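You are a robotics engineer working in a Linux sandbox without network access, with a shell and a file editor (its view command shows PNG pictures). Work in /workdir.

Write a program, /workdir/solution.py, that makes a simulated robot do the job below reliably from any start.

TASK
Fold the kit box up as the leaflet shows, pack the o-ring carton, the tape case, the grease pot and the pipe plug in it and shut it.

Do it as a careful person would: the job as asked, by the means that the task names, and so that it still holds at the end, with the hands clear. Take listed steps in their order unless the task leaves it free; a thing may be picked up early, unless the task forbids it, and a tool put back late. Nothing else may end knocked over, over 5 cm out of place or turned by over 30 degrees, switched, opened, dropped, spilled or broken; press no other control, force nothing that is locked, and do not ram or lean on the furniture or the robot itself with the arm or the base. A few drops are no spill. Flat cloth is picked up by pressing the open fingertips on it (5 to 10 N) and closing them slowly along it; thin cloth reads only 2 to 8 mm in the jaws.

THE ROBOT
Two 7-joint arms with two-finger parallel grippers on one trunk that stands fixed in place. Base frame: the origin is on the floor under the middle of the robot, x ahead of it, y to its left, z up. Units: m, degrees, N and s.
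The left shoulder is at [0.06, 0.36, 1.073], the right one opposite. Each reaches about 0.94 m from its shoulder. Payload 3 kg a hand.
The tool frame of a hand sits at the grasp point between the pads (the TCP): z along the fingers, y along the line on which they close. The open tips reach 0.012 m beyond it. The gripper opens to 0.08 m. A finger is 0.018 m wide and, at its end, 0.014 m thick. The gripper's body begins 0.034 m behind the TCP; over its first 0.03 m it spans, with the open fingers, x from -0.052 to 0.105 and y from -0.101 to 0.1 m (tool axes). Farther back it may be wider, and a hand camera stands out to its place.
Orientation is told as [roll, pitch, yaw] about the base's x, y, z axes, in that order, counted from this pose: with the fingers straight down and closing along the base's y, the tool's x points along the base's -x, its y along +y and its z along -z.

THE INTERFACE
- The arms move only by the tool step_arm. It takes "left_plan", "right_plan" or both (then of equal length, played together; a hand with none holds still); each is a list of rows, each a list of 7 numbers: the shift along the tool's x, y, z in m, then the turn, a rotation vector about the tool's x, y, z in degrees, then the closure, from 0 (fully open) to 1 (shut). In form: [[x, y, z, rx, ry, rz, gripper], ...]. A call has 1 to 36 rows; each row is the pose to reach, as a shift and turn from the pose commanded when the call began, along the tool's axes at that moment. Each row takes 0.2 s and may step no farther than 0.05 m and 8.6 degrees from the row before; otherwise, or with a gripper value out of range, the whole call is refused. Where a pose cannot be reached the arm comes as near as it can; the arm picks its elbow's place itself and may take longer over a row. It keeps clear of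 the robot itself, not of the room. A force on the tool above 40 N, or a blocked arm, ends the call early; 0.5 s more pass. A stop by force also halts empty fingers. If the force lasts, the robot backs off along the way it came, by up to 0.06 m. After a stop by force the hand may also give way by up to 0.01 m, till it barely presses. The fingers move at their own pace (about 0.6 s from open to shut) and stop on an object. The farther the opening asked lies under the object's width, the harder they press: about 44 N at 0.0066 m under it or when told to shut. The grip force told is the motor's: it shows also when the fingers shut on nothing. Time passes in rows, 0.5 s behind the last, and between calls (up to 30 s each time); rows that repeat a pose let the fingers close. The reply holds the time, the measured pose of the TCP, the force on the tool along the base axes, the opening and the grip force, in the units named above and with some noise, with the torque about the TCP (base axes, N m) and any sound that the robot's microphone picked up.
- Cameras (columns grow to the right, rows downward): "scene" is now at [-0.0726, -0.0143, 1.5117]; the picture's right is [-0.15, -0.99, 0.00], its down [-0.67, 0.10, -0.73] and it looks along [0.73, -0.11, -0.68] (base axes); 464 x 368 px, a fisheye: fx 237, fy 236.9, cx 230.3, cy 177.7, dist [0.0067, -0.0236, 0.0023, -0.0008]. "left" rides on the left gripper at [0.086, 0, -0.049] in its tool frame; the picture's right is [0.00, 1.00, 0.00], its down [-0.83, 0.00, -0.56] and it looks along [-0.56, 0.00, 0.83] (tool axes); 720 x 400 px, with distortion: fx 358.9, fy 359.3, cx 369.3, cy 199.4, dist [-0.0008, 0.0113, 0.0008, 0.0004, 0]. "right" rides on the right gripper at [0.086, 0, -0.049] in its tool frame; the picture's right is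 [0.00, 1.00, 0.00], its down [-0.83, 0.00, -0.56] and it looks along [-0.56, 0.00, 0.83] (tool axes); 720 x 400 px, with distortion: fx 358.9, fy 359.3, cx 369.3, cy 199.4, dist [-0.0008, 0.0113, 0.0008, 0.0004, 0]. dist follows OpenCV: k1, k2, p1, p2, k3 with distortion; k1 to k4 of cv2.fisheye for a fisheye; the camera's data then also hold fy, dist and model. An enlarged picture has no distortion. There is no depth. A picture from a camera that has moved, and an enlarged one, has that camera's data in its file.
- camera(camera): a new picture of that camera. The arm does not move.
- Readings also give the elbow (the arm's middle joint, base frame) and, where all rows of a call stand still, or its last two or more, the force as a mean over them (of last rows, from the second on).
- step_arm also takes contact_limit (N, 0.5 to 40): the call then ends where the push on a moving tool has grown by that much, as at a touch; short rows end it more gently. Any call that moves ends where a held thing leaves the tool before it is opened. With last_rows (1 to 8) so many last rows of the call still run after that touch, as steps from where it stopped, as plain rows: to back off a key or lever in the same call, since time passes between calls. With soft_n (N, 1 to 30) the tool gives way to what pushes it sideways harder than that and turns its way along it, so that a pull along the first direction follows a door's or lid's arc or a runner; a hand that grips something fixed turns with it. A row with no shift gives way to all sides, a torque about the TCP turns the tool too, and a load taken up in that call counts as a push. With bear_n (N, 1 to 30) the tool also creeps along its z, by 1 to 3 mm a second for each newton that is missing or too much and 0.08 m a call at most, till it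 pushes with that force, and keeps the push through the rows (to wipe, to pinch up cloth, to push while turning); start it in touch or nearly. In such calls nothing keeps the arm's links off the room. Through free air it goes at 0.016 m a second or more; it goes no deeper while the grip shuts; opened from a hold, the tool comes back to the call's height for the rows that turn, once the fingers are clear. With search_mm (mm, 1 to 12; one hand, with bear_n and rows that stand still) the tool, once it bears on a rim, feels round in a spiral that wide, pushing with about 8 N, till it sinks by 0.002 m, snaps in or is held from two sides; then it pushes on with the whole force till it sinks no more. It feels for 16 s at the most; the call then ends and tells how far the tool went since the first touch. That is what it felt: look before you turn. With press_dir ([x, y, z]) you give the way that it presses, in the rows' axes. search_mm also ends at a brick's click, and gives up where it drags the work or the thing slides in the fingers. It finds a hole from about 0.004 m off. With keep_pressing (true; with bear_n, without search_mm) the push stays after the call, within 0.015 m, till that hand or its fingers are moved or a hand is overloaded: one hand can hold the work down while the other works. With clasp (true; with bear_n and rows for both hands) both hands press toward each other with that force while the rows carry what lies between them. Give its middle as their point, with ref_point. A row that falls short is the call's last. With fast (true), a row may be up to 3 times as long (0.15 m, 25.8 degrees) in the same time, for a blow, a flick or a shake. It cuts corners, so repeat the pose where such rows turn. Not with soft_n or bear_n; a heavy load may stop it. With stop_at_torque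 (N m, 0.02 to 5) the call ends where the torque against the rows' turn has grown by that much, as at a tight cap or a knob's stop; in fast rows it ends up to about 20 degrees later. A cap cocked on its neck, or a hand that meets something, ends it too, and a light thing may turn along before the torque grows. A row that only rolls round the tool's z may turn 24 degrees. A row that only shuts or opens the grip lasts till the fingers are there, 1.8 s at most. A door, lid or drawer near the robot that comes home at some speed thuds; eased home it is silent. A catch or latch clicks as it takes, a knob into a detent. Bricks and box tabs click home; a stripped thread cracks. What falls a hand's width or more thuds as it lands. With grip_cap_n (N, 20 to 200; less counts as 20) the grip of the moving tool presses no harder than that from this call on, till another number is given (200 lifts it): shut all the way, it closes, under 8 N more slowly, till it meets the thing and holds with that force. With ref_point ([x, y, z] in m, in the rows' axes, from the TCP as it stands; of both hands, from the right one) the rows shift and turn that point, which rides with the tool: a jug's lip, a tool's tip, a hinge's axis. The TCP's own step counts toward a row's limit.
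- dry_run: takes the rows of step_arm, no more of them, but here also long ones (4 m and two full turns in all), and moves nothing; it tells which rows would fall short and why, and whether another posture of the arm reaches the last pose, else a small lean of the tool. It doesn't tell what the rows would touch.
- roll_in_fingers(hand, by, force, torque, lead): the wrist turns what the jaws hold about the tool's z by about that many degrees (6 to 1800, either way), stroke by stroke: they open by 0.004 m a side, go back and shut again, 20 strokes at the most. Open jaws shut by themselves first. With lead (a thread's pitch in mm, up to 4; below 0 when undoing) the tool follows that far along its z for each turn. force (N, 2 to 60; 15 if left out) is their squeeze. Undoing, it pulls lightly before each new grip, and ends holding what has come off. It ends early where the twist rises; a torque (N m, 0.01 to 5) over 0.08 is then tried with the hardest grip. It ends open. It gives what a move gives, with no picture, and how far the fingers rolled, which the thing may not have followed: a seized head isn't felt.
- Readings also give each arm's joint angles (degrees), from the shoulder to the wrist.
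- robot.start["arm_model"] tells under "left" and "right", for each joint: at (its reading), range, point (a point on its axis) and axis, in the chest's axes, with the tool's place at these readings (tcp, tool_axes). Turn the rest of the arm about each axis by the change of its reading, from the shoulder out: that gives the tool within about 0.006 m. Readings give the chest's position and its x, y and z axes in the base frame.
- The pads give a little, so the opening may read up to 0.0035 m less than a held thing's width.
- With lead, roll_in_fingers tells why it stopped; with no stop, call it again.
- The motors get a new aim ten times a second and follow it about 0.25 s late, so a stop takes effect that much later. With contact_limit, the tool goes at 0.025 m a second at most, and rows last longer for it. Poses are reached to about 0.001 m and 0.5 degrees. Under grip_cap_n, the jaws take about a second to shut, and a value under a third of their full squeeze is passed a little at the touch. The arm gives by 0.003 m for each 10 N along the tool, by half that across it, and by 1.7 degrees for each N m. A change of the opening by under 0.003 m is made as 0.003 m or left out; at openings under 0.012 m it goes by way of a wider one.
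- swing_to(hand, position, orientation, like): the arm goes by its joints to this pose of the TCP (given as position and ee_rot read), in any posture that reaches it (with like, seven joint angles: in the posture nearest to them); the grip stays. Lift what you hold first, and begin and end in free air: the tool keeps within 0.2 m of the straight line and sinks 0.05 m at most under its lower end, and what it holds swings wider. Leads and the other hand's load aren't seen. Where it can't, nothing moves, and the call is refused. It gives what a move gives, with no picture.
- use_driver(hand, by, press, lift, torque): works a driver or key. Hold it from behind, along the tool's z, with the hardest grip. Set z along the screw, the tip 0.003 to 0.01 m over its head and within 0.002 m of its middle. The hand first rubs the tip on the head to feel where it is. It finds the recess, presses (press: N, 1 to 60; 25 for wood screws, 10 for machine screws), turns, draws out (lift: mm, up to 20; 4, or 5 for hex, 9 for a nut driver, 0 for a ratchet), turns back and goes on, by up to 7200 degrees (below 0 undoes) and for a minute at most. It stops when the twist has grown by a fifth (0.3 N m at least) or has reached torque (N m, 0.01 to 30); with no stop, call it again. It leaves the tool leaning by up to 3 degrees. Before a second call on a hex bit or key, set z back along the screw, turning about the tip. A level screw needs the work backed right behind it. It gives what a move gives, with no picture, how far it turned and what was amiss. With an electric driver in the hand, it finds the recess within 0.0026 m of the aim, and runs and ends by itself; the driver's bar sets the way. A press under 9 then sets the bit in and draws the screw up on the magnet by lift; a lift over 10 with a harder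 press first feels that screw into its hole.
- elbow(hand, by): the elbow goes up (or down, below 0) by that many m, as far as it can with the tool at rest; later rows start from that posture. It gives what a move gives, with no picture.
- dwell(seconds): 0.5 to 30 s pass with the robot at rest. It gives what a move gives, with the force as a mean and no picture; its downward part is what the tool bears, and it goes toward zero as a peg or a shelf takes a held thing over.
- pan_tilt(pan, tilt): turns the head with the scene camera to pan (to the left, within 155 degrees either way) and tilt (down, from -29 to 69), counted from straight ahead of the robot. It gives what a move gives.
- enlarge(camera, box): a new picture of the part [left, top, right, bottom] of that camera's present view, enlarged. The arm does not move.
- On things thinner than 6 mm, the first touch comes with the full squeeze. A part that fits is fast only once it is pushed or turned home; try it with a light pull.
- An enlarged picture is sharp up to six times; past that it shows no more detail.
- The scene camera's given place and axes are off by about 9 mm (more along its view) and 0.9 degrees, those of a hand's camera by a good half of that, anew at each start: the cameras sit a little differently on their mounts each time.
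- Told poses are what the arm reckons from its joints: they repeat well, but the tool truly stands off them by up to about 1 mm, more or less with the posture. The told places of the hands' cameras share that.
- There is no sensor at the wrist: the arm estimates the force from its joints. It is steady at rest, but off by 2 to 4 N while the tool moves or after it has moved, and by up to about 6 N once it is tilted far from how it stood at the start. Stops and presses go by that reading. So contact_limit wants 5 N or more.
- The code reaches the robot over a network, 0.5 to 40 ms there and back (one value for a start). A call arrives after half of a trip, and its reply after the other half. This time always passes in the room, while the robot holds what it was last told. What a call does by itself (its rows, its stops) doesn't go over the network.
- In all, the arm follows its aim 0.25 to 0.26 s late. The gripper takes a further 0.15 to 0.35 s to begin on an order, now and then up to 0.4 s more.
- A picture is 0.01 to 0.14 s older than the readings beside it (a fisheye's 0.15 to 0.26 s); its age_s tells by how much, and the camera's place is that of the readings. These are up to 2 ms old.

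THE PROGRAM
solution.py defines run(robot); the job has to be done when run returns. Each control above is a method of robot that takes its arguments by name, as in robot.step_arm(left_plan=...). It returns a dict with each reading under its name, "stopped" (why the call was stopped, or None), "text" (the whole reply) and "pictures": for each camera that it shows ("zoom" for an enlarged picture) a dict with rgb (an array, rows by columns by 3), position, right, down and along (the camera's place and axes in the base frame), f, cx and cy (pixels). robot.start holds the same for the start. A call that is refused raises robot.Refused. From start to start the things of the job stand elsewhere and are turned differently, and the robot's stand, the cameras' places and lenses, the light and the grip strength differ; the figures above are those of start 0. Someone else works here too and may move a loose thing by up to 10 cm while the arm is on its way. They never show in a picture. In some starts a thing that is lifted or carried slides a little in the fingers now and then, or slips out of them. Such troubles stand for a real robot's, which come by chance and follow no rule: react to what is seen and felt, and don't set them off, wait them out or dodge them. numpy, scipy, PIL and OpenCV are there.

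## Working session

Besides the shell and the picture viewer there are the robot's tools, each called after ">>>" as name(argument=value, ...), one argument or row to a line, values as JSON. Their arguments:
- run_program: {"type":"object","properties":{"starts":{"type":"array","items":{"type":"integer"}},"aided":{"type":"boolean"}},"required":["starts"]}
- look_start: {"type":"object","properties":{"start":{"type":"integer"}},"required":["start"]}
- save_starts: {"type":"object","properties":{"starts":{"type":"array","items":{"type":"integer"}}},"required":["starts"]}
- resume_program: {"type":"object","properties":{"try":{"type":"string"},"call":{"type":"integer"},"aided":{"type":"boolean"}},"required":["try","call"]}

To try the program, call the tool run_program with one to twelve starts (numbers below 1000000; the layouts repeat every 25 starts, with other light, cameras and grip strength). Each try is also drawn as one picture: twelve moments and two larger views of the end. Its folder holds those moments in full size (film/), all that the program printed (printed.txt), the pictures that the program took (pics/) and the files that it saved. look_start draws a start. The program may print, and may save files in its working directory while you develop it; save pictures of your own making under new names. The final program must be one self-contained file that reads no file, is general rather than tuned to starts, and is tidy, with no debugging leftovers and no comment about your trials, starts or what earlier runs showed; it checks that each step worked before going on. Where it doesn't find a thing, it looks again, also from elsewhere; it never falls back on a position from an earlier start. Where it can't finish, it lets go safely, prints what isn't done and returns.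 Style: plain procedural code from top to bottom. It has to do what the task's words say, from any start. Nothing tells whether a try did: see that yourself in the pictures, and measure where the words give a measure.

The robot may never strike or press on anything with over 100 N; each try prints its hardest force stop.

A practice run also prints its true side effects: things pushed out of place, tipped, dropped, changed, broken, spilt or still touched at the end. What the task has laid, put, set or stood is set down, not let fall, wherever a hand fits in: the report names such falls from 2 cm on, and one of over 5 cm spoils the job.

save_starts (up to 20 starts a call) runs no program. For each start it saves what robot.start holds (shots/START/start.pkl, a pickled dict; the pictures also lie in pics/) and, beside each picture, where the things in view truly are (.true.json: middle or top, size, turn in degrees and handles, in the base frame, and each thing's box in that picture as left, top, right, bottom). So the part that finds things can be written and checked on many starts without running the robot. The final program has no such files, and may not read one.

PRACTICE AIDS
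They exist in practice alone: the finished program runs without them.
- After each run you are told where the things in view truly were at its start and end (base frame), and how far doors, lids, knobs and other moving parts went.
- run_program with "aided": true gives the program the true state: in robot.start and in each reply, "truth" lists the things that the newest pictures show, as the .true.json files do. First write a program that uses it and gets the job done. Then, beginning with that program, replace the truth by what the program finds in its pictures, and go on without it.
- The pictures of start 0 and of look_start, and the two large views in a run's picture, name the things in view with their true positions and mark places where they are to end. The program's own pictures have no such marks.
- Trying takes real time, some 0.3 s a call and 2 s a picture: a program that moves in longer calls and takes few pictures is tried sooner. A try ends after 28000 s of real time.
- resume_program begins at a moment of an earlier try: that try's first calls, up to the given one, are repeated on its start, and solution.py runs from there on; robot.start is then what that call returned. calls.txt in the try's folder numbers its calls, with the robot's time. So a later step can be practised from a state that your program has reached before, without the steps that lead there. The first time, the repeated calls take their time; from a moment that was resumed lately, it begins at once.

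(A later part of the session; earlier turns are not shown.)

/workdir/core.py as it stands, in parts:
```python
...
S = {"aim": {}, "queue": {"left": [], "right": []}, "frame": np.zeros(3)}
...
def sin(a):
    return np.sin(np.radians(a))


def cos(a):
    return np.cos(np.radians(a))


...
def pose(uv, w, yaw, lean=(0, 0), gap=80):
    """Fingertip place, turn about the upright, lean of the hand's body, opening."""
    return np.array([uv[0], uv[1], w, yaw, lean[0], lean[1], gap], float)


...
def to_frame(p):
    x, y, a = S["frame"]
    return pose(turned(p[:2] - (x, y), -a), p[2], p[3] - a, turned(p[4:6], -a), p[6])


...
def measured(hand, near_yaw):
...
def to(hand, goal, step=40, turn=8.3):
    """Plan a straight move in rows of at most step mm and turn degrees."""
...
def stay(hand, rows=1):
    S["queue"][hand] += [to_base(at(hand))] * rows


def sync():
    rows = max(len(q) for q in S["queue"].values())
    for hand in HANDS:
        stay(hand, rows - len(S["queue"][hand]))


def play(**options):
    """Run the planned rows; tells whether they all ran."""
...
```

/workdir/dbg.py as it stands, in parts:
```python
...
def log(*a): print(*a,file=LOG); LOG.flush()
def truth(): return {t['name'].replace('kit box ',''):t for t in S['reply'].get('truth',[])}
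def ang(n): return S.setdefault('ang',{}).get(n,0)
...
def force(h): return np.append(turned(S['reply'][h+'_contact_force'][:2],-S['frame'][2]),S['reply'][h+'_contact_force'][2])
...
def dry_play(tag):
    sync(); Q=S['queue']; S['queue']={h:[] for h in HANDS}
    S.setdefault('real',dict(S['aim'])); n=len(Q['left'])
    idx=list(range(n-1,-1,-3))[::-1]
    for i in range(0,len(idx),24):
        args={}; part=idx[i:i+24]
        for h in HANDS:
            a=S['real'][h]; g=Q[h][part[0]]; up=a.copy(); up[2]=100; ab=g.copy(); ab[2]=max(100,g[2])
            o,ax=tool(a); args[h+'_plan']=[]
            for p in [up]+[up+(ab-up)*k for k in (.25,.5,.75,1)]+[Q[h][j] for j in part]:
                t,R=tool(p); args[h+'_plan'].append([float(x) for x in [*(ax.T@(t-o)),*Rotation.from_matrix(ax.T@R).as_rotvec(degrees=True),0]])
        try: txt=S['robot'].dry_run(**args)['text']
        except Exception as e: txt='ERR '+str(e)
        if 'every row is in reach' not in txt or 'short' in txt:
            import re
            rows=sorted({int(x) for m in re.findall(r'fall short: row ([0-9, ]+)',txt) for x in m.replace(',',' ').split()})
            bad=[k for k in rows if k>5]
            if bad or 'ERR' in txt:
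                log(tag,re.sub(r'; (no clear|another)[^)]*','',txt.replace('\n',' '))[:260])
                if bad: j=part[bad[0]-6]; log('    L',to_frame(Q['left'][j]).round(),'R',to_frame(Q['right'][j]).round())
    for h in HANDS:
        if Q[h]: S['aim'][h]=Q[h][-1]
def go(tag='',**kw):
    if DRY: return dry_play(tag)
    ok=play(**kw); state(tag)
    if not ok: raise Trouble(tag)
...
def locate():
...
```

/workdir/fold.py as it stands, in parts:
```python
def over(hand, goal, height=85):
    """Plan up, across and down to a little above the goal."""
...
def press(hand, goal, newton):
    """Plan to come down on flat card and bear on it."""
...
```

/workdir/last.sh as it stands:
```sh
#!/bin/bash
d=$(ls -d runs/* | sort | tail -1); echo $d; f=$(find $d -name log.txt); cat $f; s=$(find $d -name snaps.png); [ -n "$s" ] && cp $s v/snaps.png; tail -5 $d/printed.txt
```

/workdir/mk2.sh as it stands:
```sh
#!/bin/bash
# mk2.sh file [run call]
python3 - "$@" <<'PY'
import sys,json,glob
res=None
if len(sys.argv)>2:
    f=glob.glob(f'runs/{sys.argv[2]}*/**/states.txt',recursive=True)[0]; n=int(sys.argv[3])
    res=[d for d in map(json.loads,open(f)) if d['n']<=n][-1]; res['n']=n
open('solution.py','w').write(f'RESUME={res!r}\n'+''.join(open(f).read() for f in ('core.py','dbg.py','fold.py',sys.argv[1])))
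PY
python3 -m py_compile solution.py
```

View /workdir/v/snaps.png

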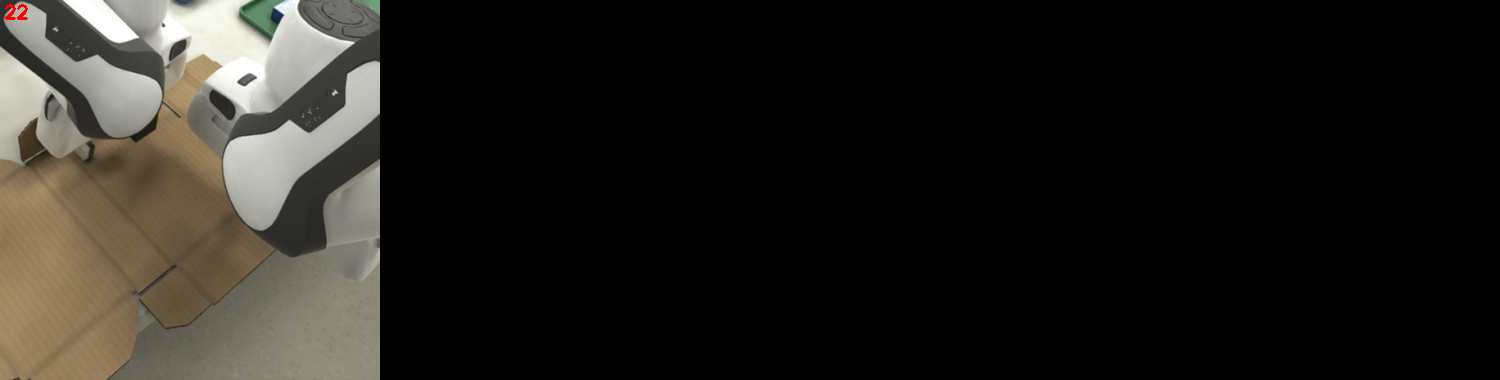

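```bash
cd /workdir && tail -8 runs/018*/calls.txt; cat runs/018*/printed.txt | tail; ls runs/018*/film
```

```text
52 40.0 s step_arm
53 42.4 s step_arm
54 46.7 s step_arm
55 47.8 s step_arm
56 53.1 s step_arm
57 54.0 s step_arm
58 54.0 s camera
59 54.1 s enlarge
00_16s.png
01_25s.png
02_25s.png
03_35s.png
04_40s.png
05_40s.png
06_47s.png
07_47s.png
08_53s.png
09_54s.png
10_54s.png
11_54s.png
```

```bash
cd /workdir && sed -i "s/try: txt=S\['robot'\].dry_run(\*\*args)\['text'\]/S['n']+=1\n        try: txt=S['robot'].dry_run(**args)['text']/" dbg.py && cat > e1.py <<'EOF'
DEBUG=False
def job():
    locate()
    hold=pose((26,-30),0,90,(0,-20),60); crease,out=(-26,86.5),(0,1); L=47.8
    def pp(x,w,gap,lean): return pose((-26,86.5+x-gap/2),w+gap/2*sin(lean),0,(0,lean),gap)
    over('right',hold); over('left',pp(L+6,10,80,2.3)); sync(); press('right',hold,20); to('left',pp(L+6,10,80,2.3),35)
    go('hold'); locate()
    for gap,lean in ((80,2.3),(50,3.7)):
        for I in (2.5,4.5,6.5):
            for h in (-.6,1.2,1.8):
                if gap==50 and h>1.5: continue
                to('left',pp(L+4,h,gap,lean),5); stay('left')
                to('left',pp(L-I,h,gap,lean),4); stay('left',1)
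                h0=max(h,.6)
                for a in (5,10,15): to('left',pp((L-I)*cos(a),h0+(L-I)*sin(a),gap,lean))
                stay('left',1)
                play(); m=to_frame(measured('left',0)); k=truth()
                w=m[2]-gap/2*sin(lean); a=ang('right side')
                log(f"gap{gap} I{I} h{h}: angle {a:.1f} corner w {w:.2f} x {m[1]-86.5+gap/2:.1f} on-face h {(w-1.5-L*sin(a))/cos(a)+1.5:.2f} F{force('left').round(1)} g{m[6]:.1f} stop {S['reply']['stopped']}")
                if a>5:
                    for a in (8,2): to('left',pp((L-I/2)*cos(a),h0+(L-I)*sin(a),gap,lean))
                else: to('left',pp(L+4,12,gap,lean))
                to('left',pp(L+4,3,gap,lean),6)
    go('end')
EOF
./mk2.sh e1.py 012 10 && python3 fake.py
```

```text
sim time 51.30000000000001
[]
```

>>> resume_program(
  try="012_start15",
  call=10,
  aided=true,
)

```text
start 15: the program ran to its end; ended at 70 s after 17 calls; force stops 0; side effects: kit box is still touched; picture: runs/019_start15/film.png
truly, at the start (base frame, m): kit box middle [0.621, -0.054, 0.761], turned 53.0 degrees; o-ring carton middle [0.851, -0.284, 0.775], turned -46.0 degrees; kit box inside top [0.62, -0.053, 0.763], turned 53.0 degrees; tape case middle [0.915, -0.352, 0.774], turned -46.0 degrees; grease pot middle [0.791, -0.343, 0.775], turned -46.0 degrees; pipe plug middle [0.856, -0.41, 0.775], turned -31.0 degrees; kit box back wall middle [0.54, 0.006, 0.761], turned to 0.0 degrees (shut 90.0, open 0.0); kit box right side middle [0.687, 0.035, 0.761], turned to -0.0 degrees (shut 90.0, open 0.0); kit box right back ear middle [0.606, 0.095, 0.761], turned to -0.0 degrees (shut 90.0, open 0.0); outlet tailpiece middle [0.753, 0.084, 0.791], turned -159.0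 degrees; outlet union nut middle [0.746, 0.101, 0.791], turned 21.0 degrees; clear check valve middle [0.724, 0.158, 0.791], turned 21.0 degrees; kit box front wall middle [0.702, -0.114, 0.761], turned to 0.0 degrees (shut 90.0, open 0.0); kit box lid middle [0.463, 0.063, 0.761], turned to -0.0 degrees (shut 90.0, open 0.0); kit box right lid wing middle [0.521, 0.145, 0.761], turned to 0.0 degrees (shut 90.0, open 0.0); kit box right front ear middle [0.769, -0.026, 0.761], turned to 0.0 degrees (shut 90.0, open 0.0)
truly, at the end (base frame, m): kit box middle [0.572, -0.091, 0.761], turned 47.0 degrees; kit box inside top [0.571, -0.09, 0.763], turned 47.0 degrees; kit box right side middle [0.648, -0.01, 0.762], turned to 1.1 degrees (shut 90.0, open 0.0); kit box right back ear middle [0.574, 0.058, 0.762], turned to 0.0 degrees (shut 90.0, open 0.0); kit box left side middle [0.497, -0.172, 0.762], turned to 0.0 degrees (shut 90.0, open 0.0); kit box front wall middle [0.646, -0.16, 0.762], turned to 0.0 degrees (shut 90.0, open 0.0); kit box wall top middle [0.666, -0.178, 0.762], turned to -0.0 degrees (shut 90.0, open 0.0); kit box left front ear middle [0.572, -0.241, 0.762], turned to 0.0 degrees (shut 90.0, open 0.0); kit box right front ear middle [0.722, -0.08, 0.762], turned to 0.0 degrees (shut 90.0, open 0.0); kit box back wall middle [0.498, -0.022, 0.761], turned to 0.0 degrees (shut 90.0, open 0.0); kit box inner wall middle [0.686, -0.197, 0.762], turned to -0.0 degrees (shut 90.0, open 0.0); outlet tailpiece middle [0.753, 0.084, 0.791], turned -159.0 degrees; outlet union nut middle [0.746, 0.101, 0.791], turned 21.0 degrees; kit box left back ear middle [0.424, -0.103, 0.762], turned to 0.0 degrees (shut 90.0, open 0.0); clear check valve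 middle [0.724, 0.158, 0.791], turned 21.0 degrees; kit box right lid wing middle [0.495, 0.118, 0.762], turned to 0.0 degrees (shut 90.0, open 0.0)
truly, parts that move: kit box back wall turns from 90 (shut) to 0 (open) degrees: 0 at the start, 0 to 0 on the way, 0 at the end; kit box right side turns from 90 (shut) to 0 (open) degrees: -0 at the start, -0 to 13.6 on the way, 1.1 at the end; kit box right back ear turns from 90 (shut) to 0 (open) degrees: -0 at the start, -0 to -0 on the way, 0 at the end; kit box front wall turns from 90 (shut) to 0 (open) degrees: 0 at the start, 0 to 0 on the way, 0 at the end; kit box lid turns from 90 (shut) to 0 (open) degrees: -0 at the start, -0 to -0 on the way, -0 at the end; kit box right lid wing turns from 90 (shut) to 0 (open) degrees: 0 at the start, 0 to 0 on the way, 0 at the end; kit box right front ear turns from 90 (shut) to 0 (open) degrees: 0 at the start, 0 to 0 on the way, 0 at the end; kit box lid flap turns from 90 (shut) to 0 (open) degrees: 0 at the start, 0 to 0 on the way, 0 at the end
```

```bash
cd /workdir; ./last.sh
```

```text
runs/019_start15
frame [572.9 -90.4 -43.9] 9
#11 hold t=21 L[-26.   99.9  11.7] F[-1.  2.  0.] g80.1 q[ 13 -12  39  -5] R[ 26.1 -29.8   6. ] F[-5. -4. 18.] g59.9 q[ 18  30  -3 -53] |  box[-0.  0.  1.] y-0 t0
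frame [572.9 -90.4 -44. ] 8
gap80 I2.5 h-0.6: angle -0.0 corner w 12.50 x 42.8 on-face h 12.50 F[0.2 1.4 1.5] g80.1 stop None
gap80 I2.5 h1.2: angle 1.2 corner w 12.80 x 42.9 on-face h 11.80 F[-0.1  1.  -0.9] g80.1 stop None
gap80 I2.5 h1.8: angle 0.7 corner w 13.50 x 43.0 on-face h 12.92 F[-0.8  1.6 -0.4] g80.1 stop None
gap80 I4.5 h-0.6: angle 13.0 corner w 10.80 x 45.9 on-face h 0.01 F[-0.5 10.6 -1.6] g80.1 stop None
gap80 I4.5 h1.2: angle 13.4 corner w 11.30 x 45.8 on-face h 0.19 F[ 0.5  9.3 -3.3] g80.1 stop None
gap80 I4.5 h1.8: angle 0.0 corner w 13.30 x 40.9 on-face h 13.30 F[-0.4  1.4 -0.4] g80.1 stop None
gap80 I6.5 h-0.6: angle 12.7 corner w 10.80 x 45.3 on-face h 0.26 F[-0.3 12.8 -2.1] g80.1 stop None
gap80 I6.5 h1.2: angle 13.3 corner w 11.30 x 45.2 on-face h 0.27 F[ 0.5 12.4 -1.6] g80.1 stop None
gap80 I6.5 h1.8: angle 13.6 corner w 12.50 x 44.9 on-face h 1.25 F[ 0.8 10.1 -1.6] g80.1 stop None
gap50 I2.5 h-0.6: angle 1.4 corner w 12.71 x 43.0 on-face h 11.55 F[-0.1  0.8 -0.3] g50.1 stop None
gap50 I2.5 h1.2: angle 0.3 corner w 13.31 x 43.3 on-face h 13.06 F[0.4 2.2 0.5] g50.1 stop None
gap50 I4.5 h-0.6: angle 12.3 corner w 11.31 x 44.9 on-face h 1.12 F[ 2.   9.4 -2. ] g51.0 stop None
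gap50 I4.5 h1.2: angle 0.0 corner w 13.11 x 41.3 on-face h 13.11 F[ 1.2  2.2 -0.1] g50.1 stop None
gap50 I6.5 h-0.6: angle 11.4 corner w 10.71 x 44.4 on-face h 1.26 F[ 1.  10.1 -1.7] g51.2 stop None
gap50 I6.5 h1.2: angle 13.0 corner w 11.21 x 44.5 on-face h 0.43 F[-0.4  9.8 -1.4] g51.2 stop None
#27 end t=70 L[-26.3 113.    4.7] F[-1.  1. -0.] g50.1 q[ 17 -13  40  -6] |  box[-0. -1.  1.] y1 t0
real 113
```

```bash
cd /workdir && ls && cat core.py dbg.py
```

```text
__pycache__
core.py
dbg.py
dev.py
e1.py
fake.py
fold.py
geo.py
kin.py
last.sh
lib0.py
maps.py
mk.sh
mk2.sh
pics
runs
shots
solution.py
start0
steps.py
t.py
v
vt.py
import numpy as np
import cv2
from scipy.spatial.transform import Rotation

TABLE = 760.0
HANDS = ("left", "right")
DOWN = np.diag([-1.0, 1.0, -1.0])
S = {"aim": {}, "queue": {"left": [], "right": []}, "frame": np.zeros(3)}


class Trouble(Exception):
    """A step did not work."""


def sin(a):
    return np.sin(np.radians(a))


def cos(a):
    return np.cos(np.radians(a))


def turned(xy, a):
    xy = np.asarray(xy, float)
    return xy @ np.array([[cos(a), sin(a)], [-sin(a), cos(a)]])


def pose(uv, w, yaw, lean=(0, 0), gap=80):
    """Fingertip place, turn about the upright, lean of the hand's body, opening."""
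    return np.array([uv[0], uv[1], w, yaw, lean[0], lean[1], gap], float)


def to_base(p):
    x, y, a = S["frame"]
    return pose(turned(p[:2], a) + (x, y), p[2], p[3] + a, turned(p[4:6], a), p[6])


def to_frame(p):
    x, y, a = S["frame"]
    return pose(turned(p[:2] - (x, y), -a), p[2], p[3] - a, turned(p[4:6], -a), p[6])


def tool(p):
    """TCP (m) and tool axes of a pose in the base frame."""
    lean = Rotation.from_rotvec([-p[5], p[4], 0], degrees=True)
    axes = (lean * Rotation.from_euler("z", p[3], degrees=True)).as_matrix() @ DOWN
    return (p[:3] + (0, 0, TABLE) - 12 * axes[:, 2]) / 1000, axes


def measured(hand, near_yaw):
    reply = S["reply"]
    turn = Rotation.from_euler("xyz", reply[hand + "_ee_rot"], degrees=True)
    up = turn.apply([0, 0, 1])
    lean = up[:2] * np.degrees(np.arccos(min(up[2], 1))) / max(np.hypot(*up[:2]), 1e-9)
    flat = Rotation.from_rotvec([lean[1], -lean[0], 0], degrees=True) * turn
    yaw = near_yaw + (flat.as_euler("zyx", degrees=True)[0] - near_yaw + 180) % 360 - 180
    tip = np.array(reply[hand + "_position"]) * 1000 - 12 * up
    return pose(tip, tip[2] - TABLE, yaw, lean, reply[hand + "_grip_width"] * 1000)


def at(hand):
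    """The last pose planned for a hand, in the working frame."""
    return to_frame((S["queue"][hand] or [S["aim"][hand]])[-1])


def to(hand, goal, step=40, turn=8.3):
    """Plan a straight move in rows of at most step mm and turn degrees."""
    start = at(hand)
    d = goal - start
    n = max(np.linalg.norm(d[:3]) / step, np.linalg.norm(d[3:6]) / turn, 1)
    n = int(np.ceil(n - 1e-6))
    for k in range(1, n + 1):
        row = start + d * k / n
        row[6] = goal[6]
        S["queue"][hand].append(to_base(row))


def shift(hand, uv=(0, 0), w=None, gap=None, step=40):
    p = at(hand)
    p[:2] += uv
    p[2] = p[2] if w is None else w
    p[6] = p[6] if gap is None else gap
    to(hand, p, step)


def stay(hand, rows=1):
    S["queue"][hand] += [to_base(at(hand))] * rows


def sync():
    rows = max(len(q) for q in S["queue"].values())
    for hand in HANDS:
        stay(hand, rows - len(S["queue"][hand]))


def play(**options):
    """Run the planned rows; tells whether they all ran."""
    hands = [h for h in HANDS if S["queue"][h]]
    sync()
    queue, S["queue"] = S["queue"], {h: [] for h in HANDS}
    while queue[HANDS[0]]:
        n = min(36, len(queue[HANDS[0]]))
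        for hand in hands:
            while max(abs(p[3] - S["aim"][hand][3]) for p in queue[hand][:n]) > 160:
                n -= 1
        plans = {}
        for hand in hands:
            origin, axes = tool(S["aim"][hand])
            plans[hand + "_plan"] = []
            for p in queue[hand][:n]:
                tcp, goal = tool(p)
                turn = Rotation.from_matrix(axes.T @ goal).as_rotvec(degrees=True)
                row = [*(axes.T @ (tcp - origin)), *turn, np.clip(1 - p[6] / 80, 0, 1)]
                plans[hand + "_plan"].append([float(x) for x in row])
        reply = call("step_arm", **plans, **options)
        for hand in hands:
            S["aim"][hand] = queue[hand][n - 1]
        if reply["stopped"] or "out of reach" in reply["text"]:
            for hand in HANDS:
                S["aim"][hand] = np.append(measured(hand, S["aim"][hand][3])[:6], S["aim"][hand][6])
            return False
        queue = {h: q[n:] for h, q in queue.items()}
    return True


import json, time
np.set_printoptions(precision=1,suppress=True,linewidth=200)
JOINTS=True
LOG=open('log.txt','w')
def log(*a): print(*a,file=LOG); LOG.flush()
def truth(): return {t['name'].replace('kit box ',''):t for t in S['reply'].get('truth',[])}
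def ang(n): return S.setdefault('ang',{}).get(n,0)
def short(n): return ''.join(w[0] for w in n.split()).upper() if ' ' in n else n
def force(h): return np.append(turned(S['reply'][h+'_contact_force'][:2],-S['frame'][2]),S['reply'][h+'_contact_force'][2])
def call(name,**kw):
    r=getattr(S['robot'],name)(**kw); S['n']=S.get('n',0)+1
    if 't' in r: S['reply']=r
    elif 'truth' in r: S['reply']=dict(S['reply'],truth=r['truth'])
    for n,t in truth().items():
        if 'now' in t: S.setdefault('ang',{})[n]=t['now']
    if name=='step_arm':
        S['last']=[h for h in HANDS if h+'_plan' in kw]
        for l in r['text'].split('\n'):
            if not l.startswith(('t:','left_','right_','chest','head','left joints allow','right joints allow','stop')): log('   !',S['n'],l[:230])
        with open('joints.txt','a') as f: f.write(json.dumps([S['n']]+[r[h+'_joint angles'] for h in HANDS])+'\n')
        if r['stopped']: log('   STOP',S['n'],str(r['stopped'])[:200])
    return r
def keep():
    d={'aim':{h:S['aim'][h].tolist() for h in HANDS},'frame':list(map(float,S['frame'])),'n':S.get('n',0),'ang':S.get('ang',{})}
    with open('states.txt','a') as f: f.write(json.dumps(d)+'\n')
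def state(tag=''):
    r=S['reply']; T=truth(); s=f"#{S.get('n',0)} {tag} t={r['t']:.0f}"
    for h in S.get('last',HANDS):
        m=to_frame(measured(h,S['aim'][h][3])); s+=f" {h[0].upper()}{m[:3]} F{force(h).round(0)} g{m[6]:.1f}"+(f" q{np.round(r[h+'_joint angles']).astype(int)[[2,4,5,6]]}" if JOINTS else '')
    s+=' | '+' '.join(f"{short(n)}={t['now']:.0f}" for n,t in sorted(T.items()) if 'now' in t and abs(t['now'])>1.5)
    if 'kit box' in T:
        k=T['kit box']; c=np.array(k['centre'])*1000
        s+=f" box{to_frame(pose(c,c[2]-760,0))[:3].round(0)} y{k['yaw']-90-S['frame'][2]:.0f} t{k['tilt']}"
    log(s); keep()
DRY=False
def dry_play(tag):
    sync(); Q=S['queue']; S['queue']={h:[] for h in HANDS}
    S.setdefault('real',dict(S['aim'])); n=len(Q['left'])
    idx=list(range(n-1,-1,-3))[::-1]
    for i in range(0,len(idx),24):
        args={}; part=idx[i:i+24]
        for h in HANDS:
            a=S['real'][h]; g=Q[h][part[0]]; up=a.copy(); up[2]=100; ab=g.copy(); ab[2]=max(100,g[2])
            o,ax=tool(a); args[h+'_plan']=[]
            for p in [up]+[up+(ab-up)*k for k in (.25,.5,.75,1)]+[Q[h][j] for j in part]:
                t,R=tool(p); args[h+'_plan'].append([float(x) for x in [*(ax.T@(t-o)),*Rotation.from_matrix(ax.T@R).as_rotvec(degrees=True),0]])
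        S['n']+=1
        try: txt=S['robot'].dry_run(**args)['text']
        except Exception as e: txt='ERR '+str(e)
        if 'every row is in reach' not in txt or 'short' in txt:
            import re
            rows=sorted({int(x) for m in re.findall(r'fall short: row ([0-9, ]+)',txt) for x in m.replace(',',' ').split()})
            bad=[k for k in rows if k>5]
            if bad or 'ERR' in txt:
                log(tag,re.sub(r'; (no clear|another)[^)]*','',txt.replace('\n',' '))[:260])
                if bad: j=part[bad[0]-6]; log('    L',to_frame(Q['left'][j]).round(),'R',to_frame(Q['right'][j]).round())
    for h in HANDS:
        if Q[h]: S['aim'][h]=Q[h][-1]
def go(tag='',**kw):
    if DRY: return dry_play(tag)
    ok=play(**kw); state(tag)
    if not ok: raise Trouble(tag)
def begin(robot):
    S['robot']=robot; S['reply']=robot.start
    for h in HANDS: S['aim'][h]=measured(h,0)
    if RESUME:
        S['n']=RESUME['n']
        if 'aim' in RESUME:
            S['aim']={h:np.array(v) for h,v in RESUME['aim'].items()}; S['frame']=np.array(RESUME['frame']); S['ang']=RESUME['ang']
        else:
            for h in HANDS:
                p,R=map(np.array,RESUME['cmd'][h]); keepr=S['reply']
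                S['reply']={h+'_position':p/1000,h+'_ee_rot':Rotation.from_matrix(R@DOWN).as_euler('xyz',degrees=True),h+'_grip_width':.08*(1-RESUME['grip'][h])}
                S['aim'][h]=measured(h,{'left':-90,'right':70}[h]); S['reply']=keepr
def locate():
    if DRY: return
    T=truth()
    if 'kit box' not in T: call('camera',camera='scene'); T=truth()
    k=T['kit box']; M=[(0,0)]; P=[k['centre'][:2]]
    ref={'back wall':(-76.5,0),'front wall':(76.5,0),'left side':(0,-86.5),'right side':(0,86.5)}
    if abs(T.get('back wall',{'now':9})['now'])<2: ref['lid']=(-124.5,0)
    if 'lid' in ref and abs(T.get('lid',{'now':9})['now'])<2: ref.update({'lid flap':(-267.4,0),'left lid wing':(-196.1,-82),'right lid wing':(-196.1,82)})
    for n,m in ref.items():
        if n in T: M.append(m); P.append(T[n]['pivot'][:2])
    M=np.array(M)@[1,1j]; P=np.array(P)@[1000,1000j]
    q=np.sum((P-P.mean())*np.conj(M-M.mean())); q/=abs(q); o=P.mean()-q*M.mean()
    S['frame']=np.array([o.real,o.imag,np.degrees(np.angle(q))])
    log('frame',S['frame'],len(M)); keep()
def dproject(c,P):
    P=np.asarray(P,float); d=P-c['position']
    x=d@c['right'];y=d@c['down'];z=d@c['along']; k=c['dist']
    r=np.hypot(x,y); th=np.arctan2(r,z); t2=th*th
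    td=th*(1+k[0]*t2+k[1]*t2**2+k[2]*t2**3+k[3]*t2**4)
    return c['f']*td*x/r+c['cx'],c['fy']*td*y/r+c['cy']
SNAPS=[]
def snap(cam='scene',where=(0,0,20),half=45,tag=''):
    if DRY: return
    if cam=='scene':
        c=S.get('scene') or S['robot'].start.get('pictures',{}).get('scene') or call('camera',camera='scene')['pictures']['scene']
        S['scene']=c
        x,y=dproject(c,(to_base(pose(where,where[2],0))[:3]+(0,0,760))/1000)
        im=call('enlarge',camera='scene',box=[int(x-half),int(y-half*.8),int(x+half),int(y+half*.8)])['pictures']['zoom']['rgb']
    else: im=call('camera',camera=cam)['pictures'][cam]['rgb'][::-1,::-1]
    im=np.ascontiguousarray(im[:,:,::-1]); s=min(500/im.shape[1],380/im.shape[0]); im=cv2.resize(im,None,fx=s,fy=s,interpolation=cv2.INTER_AREA)
    t=np.zeros((380,500,3),np.uint8); t[:im.shape[0],:im.shape[1]]=im
    cv2.putText(t,f"{S['n']} {tag}",(4,18),0,.6,(0,0,255),2); SNAPS.append(t)
    L=SNAPS+[t*0]*(-len(SNAPS)%3)
    cv2.imwrite('snaps.png',np.vstack([np.hstack(L[i:i+3]) for i in range(0,len(L),3)])); keep()
def need(name,lo,hi=200):
    if DRY: return
    if not lo<=ang(name)<=hi: raise Trouble(f'{name} {ang(name)}')
def run(robot):
    begin(robot); t0=time.time()
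    try: job()
    except Trouble as e:
        log('TROUBLE',e); S['queue']={h:[] for h in HANDS}; snap()
    log('real',round(time.time()-t0))


def dry(tag,**goal):
    args={}
    for h,g in goal.items():
        a=at(h); up=a.copy(); up[2]=90; ab=g.copy(); ab[2]=90
        o,ax=tool(S['aim'][h]); args[h+'_plan']=[]
        for p in [up]+[up+(ab-up)*k for k in (.25,.5,.75,1)]+[g]:
            t,R=tool(to_base(p)); args[h+'_plan'].append([float(x) for x in [*(ax.T@(t-o)),*Rotation.from_matrix(ax.T@R).as_rotvec(degrees=True),0]])
    try: r=call('dry_run',**args); log(tag,r['text'][:260].replace('\n',' '))
    except Exception as e: log(tag,'ERR',str(e)[:200])
```

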